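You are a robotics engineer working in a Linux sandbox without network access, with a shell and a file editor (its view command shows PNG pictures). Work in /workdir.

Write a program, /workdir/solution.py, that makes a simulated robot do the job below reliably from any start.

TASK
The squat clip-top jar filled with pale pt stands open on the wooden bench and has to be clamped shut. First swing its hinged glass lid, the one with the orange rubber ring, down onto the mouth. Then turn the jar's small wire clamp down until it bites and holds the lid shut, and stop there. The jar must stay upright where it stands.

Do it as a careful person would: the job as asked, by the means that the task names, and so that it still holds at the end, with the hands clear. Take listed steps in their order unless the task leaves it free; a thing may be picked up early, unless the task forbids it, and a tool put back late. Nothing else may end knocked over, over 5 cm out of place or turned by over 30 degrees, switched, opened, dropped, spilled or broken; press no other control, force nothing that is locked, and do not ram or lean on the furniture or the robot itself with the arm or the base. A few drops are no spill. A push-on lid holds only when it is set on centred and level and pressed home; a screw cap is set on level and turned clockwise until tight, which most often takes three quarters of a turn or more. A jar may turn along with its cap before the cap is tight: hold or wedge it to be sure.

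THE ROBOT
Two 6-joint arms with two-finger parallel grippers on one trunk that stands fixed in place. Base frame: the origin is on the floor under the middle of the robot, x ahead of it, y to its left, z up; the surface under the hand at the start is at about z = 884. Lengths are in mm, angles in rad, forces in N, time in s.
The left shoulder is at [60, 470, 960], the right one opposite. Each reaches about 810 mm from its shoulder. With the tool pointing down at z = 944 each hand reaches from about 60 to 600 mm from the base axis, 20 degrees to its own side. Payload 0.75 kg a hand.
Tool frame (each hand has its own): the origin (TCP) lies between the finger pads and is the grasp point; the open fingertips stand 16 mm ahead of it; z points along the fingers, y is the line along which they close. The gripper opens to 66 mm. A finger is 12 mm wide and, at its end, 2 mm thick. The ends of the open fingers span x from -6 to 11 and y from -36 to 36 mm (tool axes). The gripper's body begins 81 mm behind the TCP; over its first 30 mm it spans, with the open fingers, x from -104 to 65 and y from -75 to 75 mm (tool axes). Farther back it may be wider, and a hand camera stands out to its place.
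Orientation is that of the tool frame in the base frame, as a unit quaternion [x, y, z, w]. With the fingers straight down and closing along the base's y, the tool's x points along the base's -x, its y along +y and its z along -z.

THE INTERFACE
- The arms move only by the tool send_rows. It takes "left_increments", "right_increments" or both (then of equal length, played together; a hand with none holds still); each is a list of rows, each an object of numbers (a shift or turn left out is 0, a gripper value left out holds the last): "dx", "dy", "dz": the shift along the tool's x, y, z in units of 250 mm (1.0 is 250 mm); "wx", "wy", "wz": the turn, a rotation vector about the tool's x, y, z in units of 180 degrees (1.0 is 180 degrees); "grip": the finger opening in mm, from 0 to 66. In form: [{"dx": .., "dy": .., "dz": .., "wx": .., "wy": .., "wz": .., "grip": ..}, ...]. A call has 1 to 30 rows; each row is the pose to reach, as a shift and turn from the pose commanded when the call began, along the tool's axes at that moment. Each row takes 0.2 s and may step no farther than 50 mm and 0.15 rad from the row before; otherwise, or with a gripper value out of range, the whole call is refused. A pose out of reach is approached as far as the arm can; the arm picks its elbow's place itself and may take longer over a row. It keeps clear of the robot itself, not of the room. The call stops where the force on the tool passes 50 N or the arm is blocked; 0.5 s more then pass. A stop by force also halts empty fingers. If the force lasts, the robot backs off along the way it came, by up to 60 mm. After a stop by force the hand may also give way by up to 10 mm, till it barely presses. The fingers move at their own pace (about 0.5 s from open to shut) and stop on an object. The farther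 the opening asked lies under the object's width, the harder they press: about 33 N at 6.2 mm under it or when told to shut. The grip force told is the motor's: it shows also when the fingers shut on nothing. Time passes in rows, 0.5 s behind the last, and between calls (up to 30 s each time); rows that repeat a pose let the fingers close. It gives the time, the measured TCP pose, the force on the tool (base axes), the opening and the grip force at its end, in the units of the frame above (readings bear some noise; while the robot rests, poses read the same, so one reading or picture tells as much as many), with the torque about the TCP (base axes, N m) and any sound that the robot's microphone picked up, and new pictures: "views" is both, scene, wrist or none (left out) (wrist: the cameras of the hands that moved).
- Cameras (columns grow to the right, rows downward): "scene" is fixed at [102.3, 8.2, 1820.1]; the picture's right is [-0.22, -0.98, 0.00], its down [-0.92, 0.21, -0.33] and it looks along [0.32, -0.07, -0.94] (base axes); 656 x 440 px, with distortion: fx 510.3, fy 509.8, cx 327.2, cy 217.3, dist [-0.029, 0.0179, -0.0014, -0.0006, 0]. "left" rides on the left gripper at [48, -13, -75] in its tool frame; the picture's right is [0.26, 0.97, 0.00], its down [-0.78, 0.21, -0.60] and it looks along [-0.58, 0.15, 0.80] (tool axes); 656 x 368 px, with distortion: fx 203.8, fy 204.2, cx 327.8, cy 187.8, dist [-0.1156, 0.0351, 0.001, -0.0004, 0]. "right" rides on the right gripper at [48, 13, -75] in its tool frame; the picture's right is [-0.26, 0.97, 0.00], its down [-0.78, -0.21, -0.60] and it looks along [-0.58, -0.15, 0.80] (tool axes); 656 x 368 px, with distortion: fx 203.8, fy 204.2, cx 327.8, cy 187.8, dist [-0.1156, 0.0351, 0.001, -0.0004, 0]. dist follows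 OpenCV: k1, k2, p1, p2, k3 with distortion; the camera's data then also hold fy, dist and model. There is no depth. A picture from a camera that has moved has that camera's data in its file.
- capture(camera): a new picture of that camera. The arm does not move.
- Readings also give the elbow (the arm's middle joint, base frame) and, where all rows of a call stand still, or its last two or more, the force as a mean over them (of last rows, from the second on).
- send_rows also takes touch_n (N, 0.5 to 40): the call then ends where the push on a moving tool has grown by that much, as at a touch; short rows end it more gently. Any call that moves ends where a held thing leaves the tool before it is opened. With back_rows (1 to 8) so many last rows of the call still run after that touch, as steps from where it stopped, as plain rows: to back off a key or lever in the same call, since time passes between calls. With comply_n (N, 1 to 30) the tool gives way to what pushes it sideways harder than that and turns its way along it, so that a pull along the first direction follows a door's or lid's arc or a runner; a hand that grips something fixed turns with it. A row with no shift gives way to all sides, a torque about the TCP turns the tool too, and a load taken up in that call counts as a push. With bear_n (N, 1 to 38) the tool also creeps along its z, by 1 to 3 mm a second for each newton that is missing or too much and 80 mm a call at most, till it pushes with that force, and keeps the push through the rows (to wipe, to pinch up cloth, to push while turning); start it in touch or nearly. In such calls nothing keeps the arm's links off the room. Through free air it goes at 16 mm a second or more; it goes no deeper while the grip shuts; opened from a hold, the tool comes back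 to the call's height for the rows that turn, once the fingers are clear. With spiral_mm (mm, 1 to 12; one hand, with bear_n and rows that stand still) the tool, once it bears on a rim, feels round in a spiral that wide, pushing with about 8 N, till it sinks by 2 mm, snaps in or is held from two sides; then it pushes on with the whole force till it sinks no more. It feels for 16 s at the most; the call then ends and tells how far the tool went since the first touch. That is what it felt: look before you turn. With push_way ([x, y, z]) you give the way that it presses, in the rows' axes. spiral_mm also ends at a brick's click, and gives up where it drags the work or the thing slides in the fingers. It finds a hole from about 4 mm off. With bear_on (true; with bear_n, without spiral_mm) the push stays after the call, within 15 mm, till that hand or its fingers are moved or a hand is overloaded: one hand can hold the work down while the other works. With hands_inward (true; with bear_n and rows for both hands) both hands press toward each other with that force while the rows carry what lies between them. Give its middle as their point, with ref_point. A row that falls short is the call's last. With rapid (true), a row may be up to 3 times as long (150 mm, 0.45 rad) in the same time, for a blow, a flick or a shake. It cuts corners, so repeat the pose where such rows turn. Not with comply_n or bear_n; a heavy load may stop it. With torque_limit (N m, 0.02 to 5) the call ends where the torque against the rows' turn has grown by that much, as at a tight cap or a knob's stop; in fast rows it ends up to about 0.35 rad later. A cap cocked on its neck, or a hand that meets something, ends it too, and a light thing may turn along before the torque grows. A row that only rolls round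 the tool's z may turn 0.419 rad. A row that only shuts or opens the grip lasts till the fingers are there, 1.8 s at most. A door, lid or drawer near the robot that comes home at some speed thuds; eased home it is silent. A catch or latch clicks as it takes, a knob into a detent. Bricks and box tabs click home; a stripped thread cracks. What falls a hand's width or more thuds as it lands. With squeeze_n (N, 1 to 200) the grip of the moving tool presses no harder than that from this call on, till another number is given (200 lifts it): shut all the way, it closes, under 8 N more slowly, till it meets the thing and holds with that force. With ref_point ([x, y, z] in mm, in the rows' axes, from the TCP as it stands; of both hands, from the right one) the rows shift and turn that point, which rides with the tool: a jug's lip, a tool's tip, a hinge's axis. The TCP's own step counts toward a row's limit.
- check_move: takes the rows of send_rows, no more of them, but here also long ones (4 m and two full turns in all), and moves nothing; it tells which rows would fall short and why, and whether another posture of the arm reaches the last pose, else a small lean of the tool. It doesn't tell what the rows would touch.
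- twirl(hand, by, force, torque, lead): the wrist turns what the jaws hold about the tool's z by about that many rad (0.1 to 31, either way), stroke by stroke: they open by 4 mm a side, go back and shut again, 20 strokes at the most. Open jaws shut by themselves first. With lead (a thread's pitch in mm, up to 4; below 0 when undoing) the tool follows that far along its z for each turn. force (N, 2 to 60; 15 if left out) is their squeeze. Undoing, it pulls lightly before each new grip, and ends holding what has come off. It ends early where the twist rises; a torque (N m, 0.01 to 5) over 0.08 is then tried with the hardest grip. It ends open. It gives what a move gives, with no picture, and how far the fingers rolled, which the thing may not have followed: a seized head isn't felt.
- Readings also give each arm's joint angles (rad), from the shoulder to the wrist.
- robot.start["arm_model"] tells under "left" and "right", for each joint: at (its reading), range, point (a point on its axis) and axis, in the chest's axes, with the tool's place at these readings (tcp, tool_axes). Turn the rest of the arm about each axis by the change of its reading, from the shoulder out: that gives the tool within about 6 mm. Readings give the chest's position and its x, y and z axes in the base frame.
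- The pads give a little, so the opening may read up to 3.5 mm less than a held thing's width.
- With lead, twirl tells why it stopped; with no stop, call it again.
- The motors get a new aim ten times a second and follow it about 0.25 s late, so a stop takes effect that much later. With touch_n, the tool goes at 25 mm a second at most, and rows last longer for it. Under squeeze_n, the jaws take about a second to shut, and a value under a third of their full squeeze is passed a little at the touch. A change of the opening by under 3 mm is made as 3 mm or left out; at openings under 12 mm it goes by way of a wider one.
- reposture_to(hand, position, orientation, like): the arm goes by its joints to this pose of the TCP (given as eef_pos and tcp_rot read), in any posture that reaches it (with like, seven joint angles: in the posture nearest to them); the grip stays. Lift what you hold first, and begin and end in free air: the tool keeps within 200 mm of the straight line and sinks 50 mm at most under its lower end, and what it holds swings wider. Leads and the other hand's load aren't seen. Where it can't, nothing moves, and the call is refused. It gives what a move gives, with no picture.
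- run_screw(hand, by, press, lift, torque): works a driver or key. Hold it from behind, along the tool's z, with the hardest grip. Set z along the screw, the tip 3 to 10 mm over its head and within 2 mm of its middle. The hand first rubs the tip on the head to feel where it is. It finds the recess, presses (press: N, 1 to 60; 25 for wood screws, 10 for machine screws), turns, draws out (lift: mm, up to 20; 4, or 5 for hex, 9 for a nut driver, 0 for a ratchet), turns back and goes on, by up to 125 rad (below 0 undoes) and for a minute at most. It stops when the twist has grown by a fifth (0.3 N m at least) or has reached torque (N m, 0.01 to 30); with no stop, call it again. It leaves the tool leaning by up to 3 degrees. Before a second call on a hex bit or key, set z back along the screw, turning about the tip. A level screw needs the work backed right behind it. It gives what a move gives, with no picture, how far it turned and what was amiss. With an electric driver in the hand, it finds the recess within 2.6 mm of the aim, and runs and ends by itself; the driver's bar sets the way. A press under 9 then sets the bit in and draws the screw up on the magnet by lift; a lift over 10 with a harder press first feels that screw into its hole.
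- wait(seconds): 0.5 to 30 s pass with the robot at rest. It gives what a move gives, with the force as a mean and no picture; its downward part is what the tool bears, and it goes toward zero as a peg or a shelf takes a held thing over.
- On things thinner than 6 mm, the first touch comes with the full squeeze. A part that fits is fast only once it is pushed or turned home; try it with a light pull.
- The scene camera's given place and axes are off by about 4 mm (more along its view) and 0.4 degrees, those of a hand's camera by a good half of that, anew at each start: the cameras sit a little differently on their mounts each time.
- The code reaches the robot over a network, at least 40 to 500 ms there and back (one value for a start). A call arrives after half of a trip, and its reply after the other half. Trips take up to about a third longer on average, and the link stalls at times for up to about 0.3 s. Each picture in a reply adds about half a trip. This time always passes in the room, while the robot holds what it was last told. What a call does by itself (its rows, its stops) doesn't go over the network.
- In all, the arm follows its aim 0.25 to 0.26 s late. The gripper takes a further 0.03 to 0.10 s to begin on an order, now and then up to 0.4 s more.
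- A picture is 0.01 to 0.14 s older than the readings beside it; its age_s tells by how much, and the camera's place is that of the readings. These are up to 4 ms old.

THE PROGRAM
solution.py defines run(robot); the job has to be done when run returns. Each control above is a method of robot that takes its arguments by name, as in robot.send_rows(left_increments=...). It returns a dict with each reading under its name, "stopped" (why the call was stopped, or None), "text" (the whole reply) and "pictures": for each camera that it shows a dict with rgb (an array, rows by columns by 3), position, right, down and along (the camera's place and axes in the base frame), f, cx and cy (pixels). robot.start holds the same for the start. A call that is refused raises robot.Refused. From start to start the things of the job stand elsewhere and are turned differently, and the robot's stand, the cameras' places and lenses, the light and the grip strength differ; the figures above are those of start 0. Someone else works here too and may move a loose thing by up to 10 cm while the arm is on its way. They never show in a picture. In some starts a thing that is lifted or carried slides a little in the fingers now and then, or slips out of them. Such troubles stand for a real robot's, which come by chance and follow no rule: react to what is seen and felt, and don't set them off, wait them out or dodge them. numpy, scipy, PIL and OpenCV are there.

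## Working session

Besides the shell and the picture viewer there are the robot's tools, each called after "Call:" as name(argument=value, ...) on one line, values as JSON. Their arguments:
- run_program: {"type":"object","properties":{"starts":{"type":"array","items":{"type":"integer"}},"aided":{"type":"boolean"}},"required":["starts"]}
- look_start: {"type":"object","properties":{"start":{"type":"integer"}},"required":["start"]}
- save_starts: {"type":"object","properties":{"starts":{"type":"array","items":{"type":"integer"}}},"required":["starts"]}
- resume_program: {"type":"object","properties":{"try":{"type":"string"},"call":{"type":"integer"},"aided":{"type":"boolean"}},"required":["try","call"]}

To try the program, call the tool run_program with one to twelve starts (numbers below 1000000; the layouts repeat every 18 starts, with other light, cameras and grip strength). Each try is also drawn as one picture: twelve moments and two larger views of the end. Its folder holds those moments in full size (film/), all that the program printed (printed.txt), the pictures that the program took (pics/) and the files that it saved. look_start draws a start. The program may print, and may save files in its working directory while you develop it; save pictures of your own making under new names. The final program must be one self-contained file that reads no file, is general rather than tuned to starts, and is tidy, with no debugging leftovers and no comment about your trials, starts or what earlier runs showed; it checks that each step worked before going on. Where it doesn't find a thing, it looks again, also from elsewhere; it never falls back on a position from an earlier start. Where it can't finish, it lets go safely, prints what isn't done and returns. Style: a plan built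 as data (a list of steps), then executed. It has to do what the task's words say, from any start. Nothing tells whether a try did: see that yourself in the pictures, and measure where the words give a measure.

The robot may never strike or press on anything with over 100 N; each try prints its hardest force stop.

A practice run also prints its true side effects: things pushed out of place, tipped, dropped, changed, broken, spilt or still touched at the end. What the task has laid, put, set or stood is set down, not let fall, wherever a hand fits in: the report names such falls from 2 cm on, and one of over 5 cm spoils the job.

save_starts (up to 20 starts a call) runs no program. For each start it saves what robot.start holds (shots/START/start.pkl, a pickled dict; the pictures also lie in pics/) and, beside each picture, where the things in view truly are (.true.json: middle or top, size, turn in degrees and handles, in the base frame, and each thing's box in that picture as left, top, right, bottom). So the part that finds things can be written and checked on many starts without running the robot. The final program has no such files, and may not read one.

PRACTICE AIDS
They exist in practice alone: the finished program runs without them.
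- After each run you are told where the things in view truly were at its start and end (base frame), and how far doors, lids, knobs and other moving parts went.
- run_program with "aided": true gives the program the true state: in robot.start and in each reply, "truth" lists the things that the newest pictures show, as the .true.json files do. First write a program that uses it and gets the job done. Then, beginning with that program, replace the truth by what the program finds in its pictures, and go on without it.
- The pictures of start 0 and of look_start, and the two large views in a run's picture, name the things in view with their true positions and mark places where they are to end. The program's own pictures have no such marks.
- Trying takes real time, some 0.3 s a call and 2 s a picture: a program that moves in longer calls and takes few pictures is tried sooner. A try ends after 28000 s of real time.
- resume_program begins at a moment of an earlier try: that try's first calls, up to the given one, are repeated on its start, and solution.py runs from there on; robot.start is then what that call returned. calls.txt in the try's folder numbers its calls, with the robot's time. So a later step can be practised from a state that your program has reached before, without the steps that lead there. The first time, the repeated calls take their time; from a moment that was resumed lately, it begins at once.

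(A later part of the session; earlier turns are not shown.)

View /workdir/runs/036_start1020/film.png

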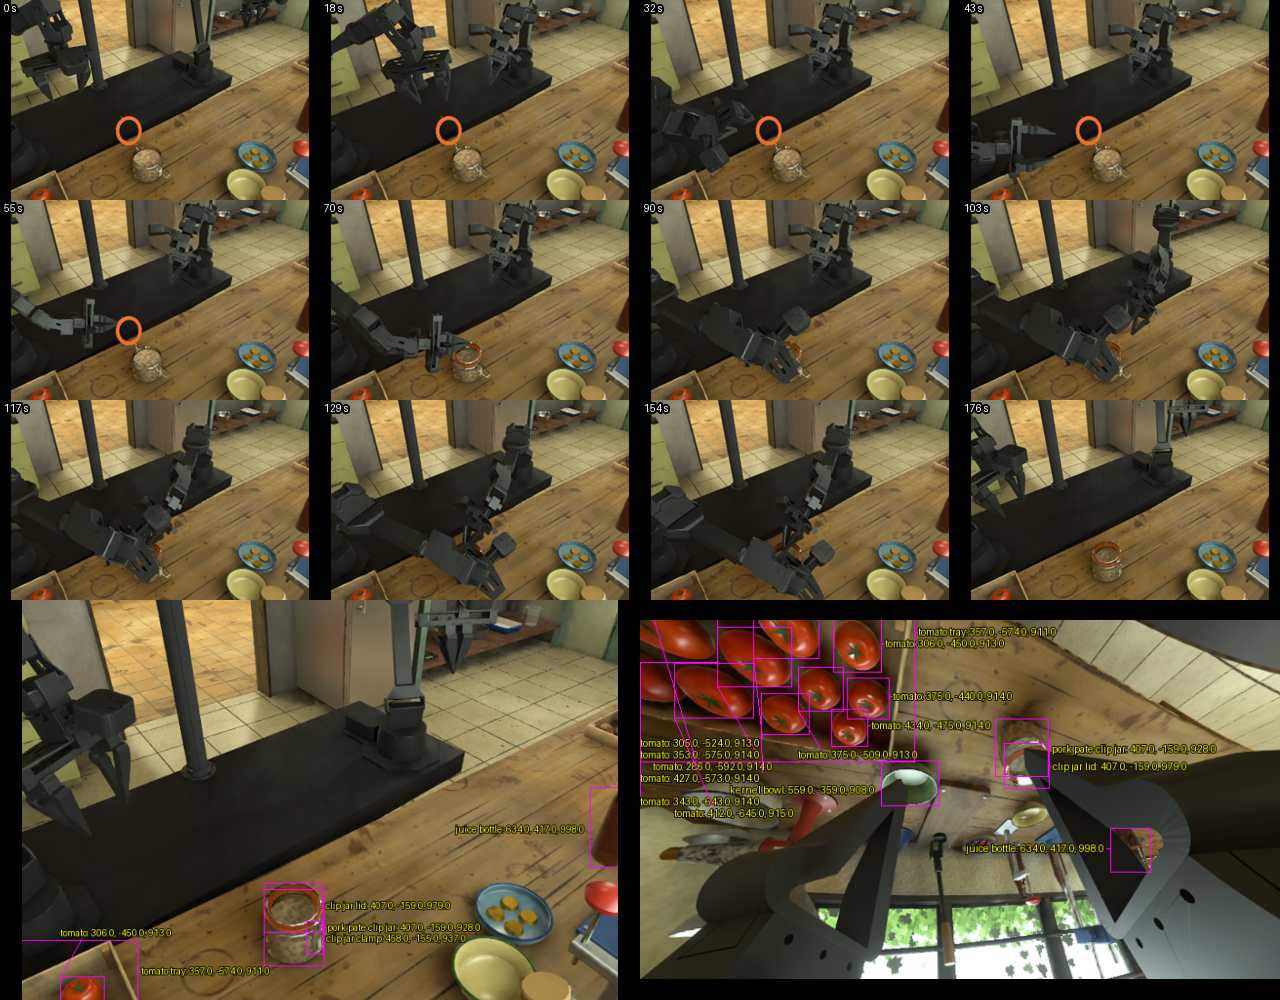

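```bash
cd /workdir && sed -n 1,30p solution.py && echo ... && sed -n 960,1055p solution.py
```

```text
"""Shut a clip-top jar with two arms.

One hand swings the glass lid over until it settles on the mouth.  Then one hand holds the
lid down, which also keeps the jar in place, while the other turns the wire clamp down until
it clicks.  Lengths are in mm, angles in rad and forces in N.
"""
import itertools
from dataclasses import dataclass, replace
from functools import cached_property

import cv2
import numpy as np
from scipy import linalg, ndimage
from scipy.spatial.transform import Rotation

X, Y, UP = np.eye(3)
SIDES = ("left", "right")


class Trouble(Exception):
    """A step did not have the effect that it should have."""


def turn(axis, angle):
    """Rotation matrices about one axis, for an angle or an array of angles."""
    k = np.cross(np.eye(3), axis / np.linalg.norm(axis))
    angle = np.asarray(angle, float)[..., None, None]
    return np.eye(3) + np.sin(angle) * k + (1 - np.cos(angle)) * (k @ k)


...
    if hand.way_out is not None:
        tip = hand.chain.pose(hand.aim)[0]
        goal, hand.way_out = hand.chain.posture(tip + hand.way_out, hand.stance), None
        if hand.chain.slack(goal) > -0.05:
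            job.move(hand, [goal], 5)


def let_go(job):
    """Take the force off both hands together, then free the working hand before the holding one."""
    if any(hand.push.any() for hand in job.hands):
        job.drive({hand: hand.commands([hand.aim] * 6, hand.push * UP / 2) for hand in job.hands})
    for hand in (job.worker, job.helper) if job.worker else ():
        if hand.push.any():
            job.drive({hand: hand.commands([hand.aim] * 5)})
        back_off(job, hand)


def stand_back(job):
    """Take both hands off the jar and bring one to where it can look it over."""
    let_go(job)
    job.travel(job.helper, rest_posture(job.helper.chain))
    watch(job, job.worker, job.jar)


def withdraw(job):
    let_go(job)
    for hand in sorted(job.hands, key=lambda hand: -hand.tip[2]):
        if np.abs(rest_posture(hand.chain) - hand.aim).max() > 0.05:
            job.travel(hand, rest_posture(hand.chain))


def lid_open(job):
    return job.jar.is_open


def unclamped(job):
    return not job.clicked or job.jar.clamp > 0.4


def slid(job):
    return unclamped(job) and job.presses > 0 and 12 < length((job.home - job.jar.mouth)[:2]) < 55


@dataclass(frozen=True)
class Step:
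    """What a step is for, how it is done, how to tell that it worked, and whether it is still needed."""
    aim: str
    do: callable
    worked: callable
    needed: callable = lambda job: True


RETREAT = Step("take the hands away", withdraw, lambda job: all(length(hand.miss()) < 40 for hand in job.hands))
PLAN = [
    Step("find the jar", find_jar, lambda job: job.found),
    Step("take bearings", take_bearings, lambda job: all(any(job.look(hand)) for hand in job.hands), unclamped),
    Step("face the lid", face_lid, lambda job: job.sees(job.helper, within=25), lid_open),
    Step("reach behind the lid", reach_behind_lid, lambda job: job.sees(job.helper), lid_open),
    Step("swing the lid shut", swing_lid, lambda job: job.sees(job.helper, within=25), lid_open),
    Step("face the jar", face_jar, lambda job: job.look(job.worker)[1] and job.look(job.helper)[1], unclamped),
    Step("reach over the lid", reach_over_lid, lambda job: job.sees(job.worker), unclamped),
    Step("hold the lid down", hold_lid, lambda job: job.helper.miss()[2] > -5, unclamped),
    Step("put the jar back", put_back, lambda job: job.helper.miss()[2] > -5, slid),
    Step("turn the clamp down", lower_clamp, lambda job: length(job.worker.miss()) < 15, unclamped),
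    Step("press the clamp until it bites", press_clamp, lambda job: job.clicked, unclamped),
    Step("see that the jar stays shut", stand_back, lambda job: any(job.look(job.worker)) and not unclamped(job)),
    RETREAT,
]
ROUNDS = len(PRESS_HOLDS)


def carry_out(job, plan):
    """Run the steps that are still needed; what went wrong, or None."""
    for step in plan:
        try:
            if step.needed(job):
                step.do(job)
                if not step.worked(job):
                    raise Trouble("its check failed")
        except (Trouble, job.robot.Refused) as trouble:
            return f"could not {step.aim}: {trouble}"
    return None


def run(robot):
    job = Job(robot)
    for _ in range(ROUNDS):
        failure = carry_out(job, PLAN)
        if failure is None:
            print("Done: the lid is shut and the clamp has clicked home.")
            return
        print(f"Letting go, {failure}.")
        for _ in range(3):
            if carry_out(job, [RETREAT]) is None:
                break
    print(f"Not done: {failure}.")
```

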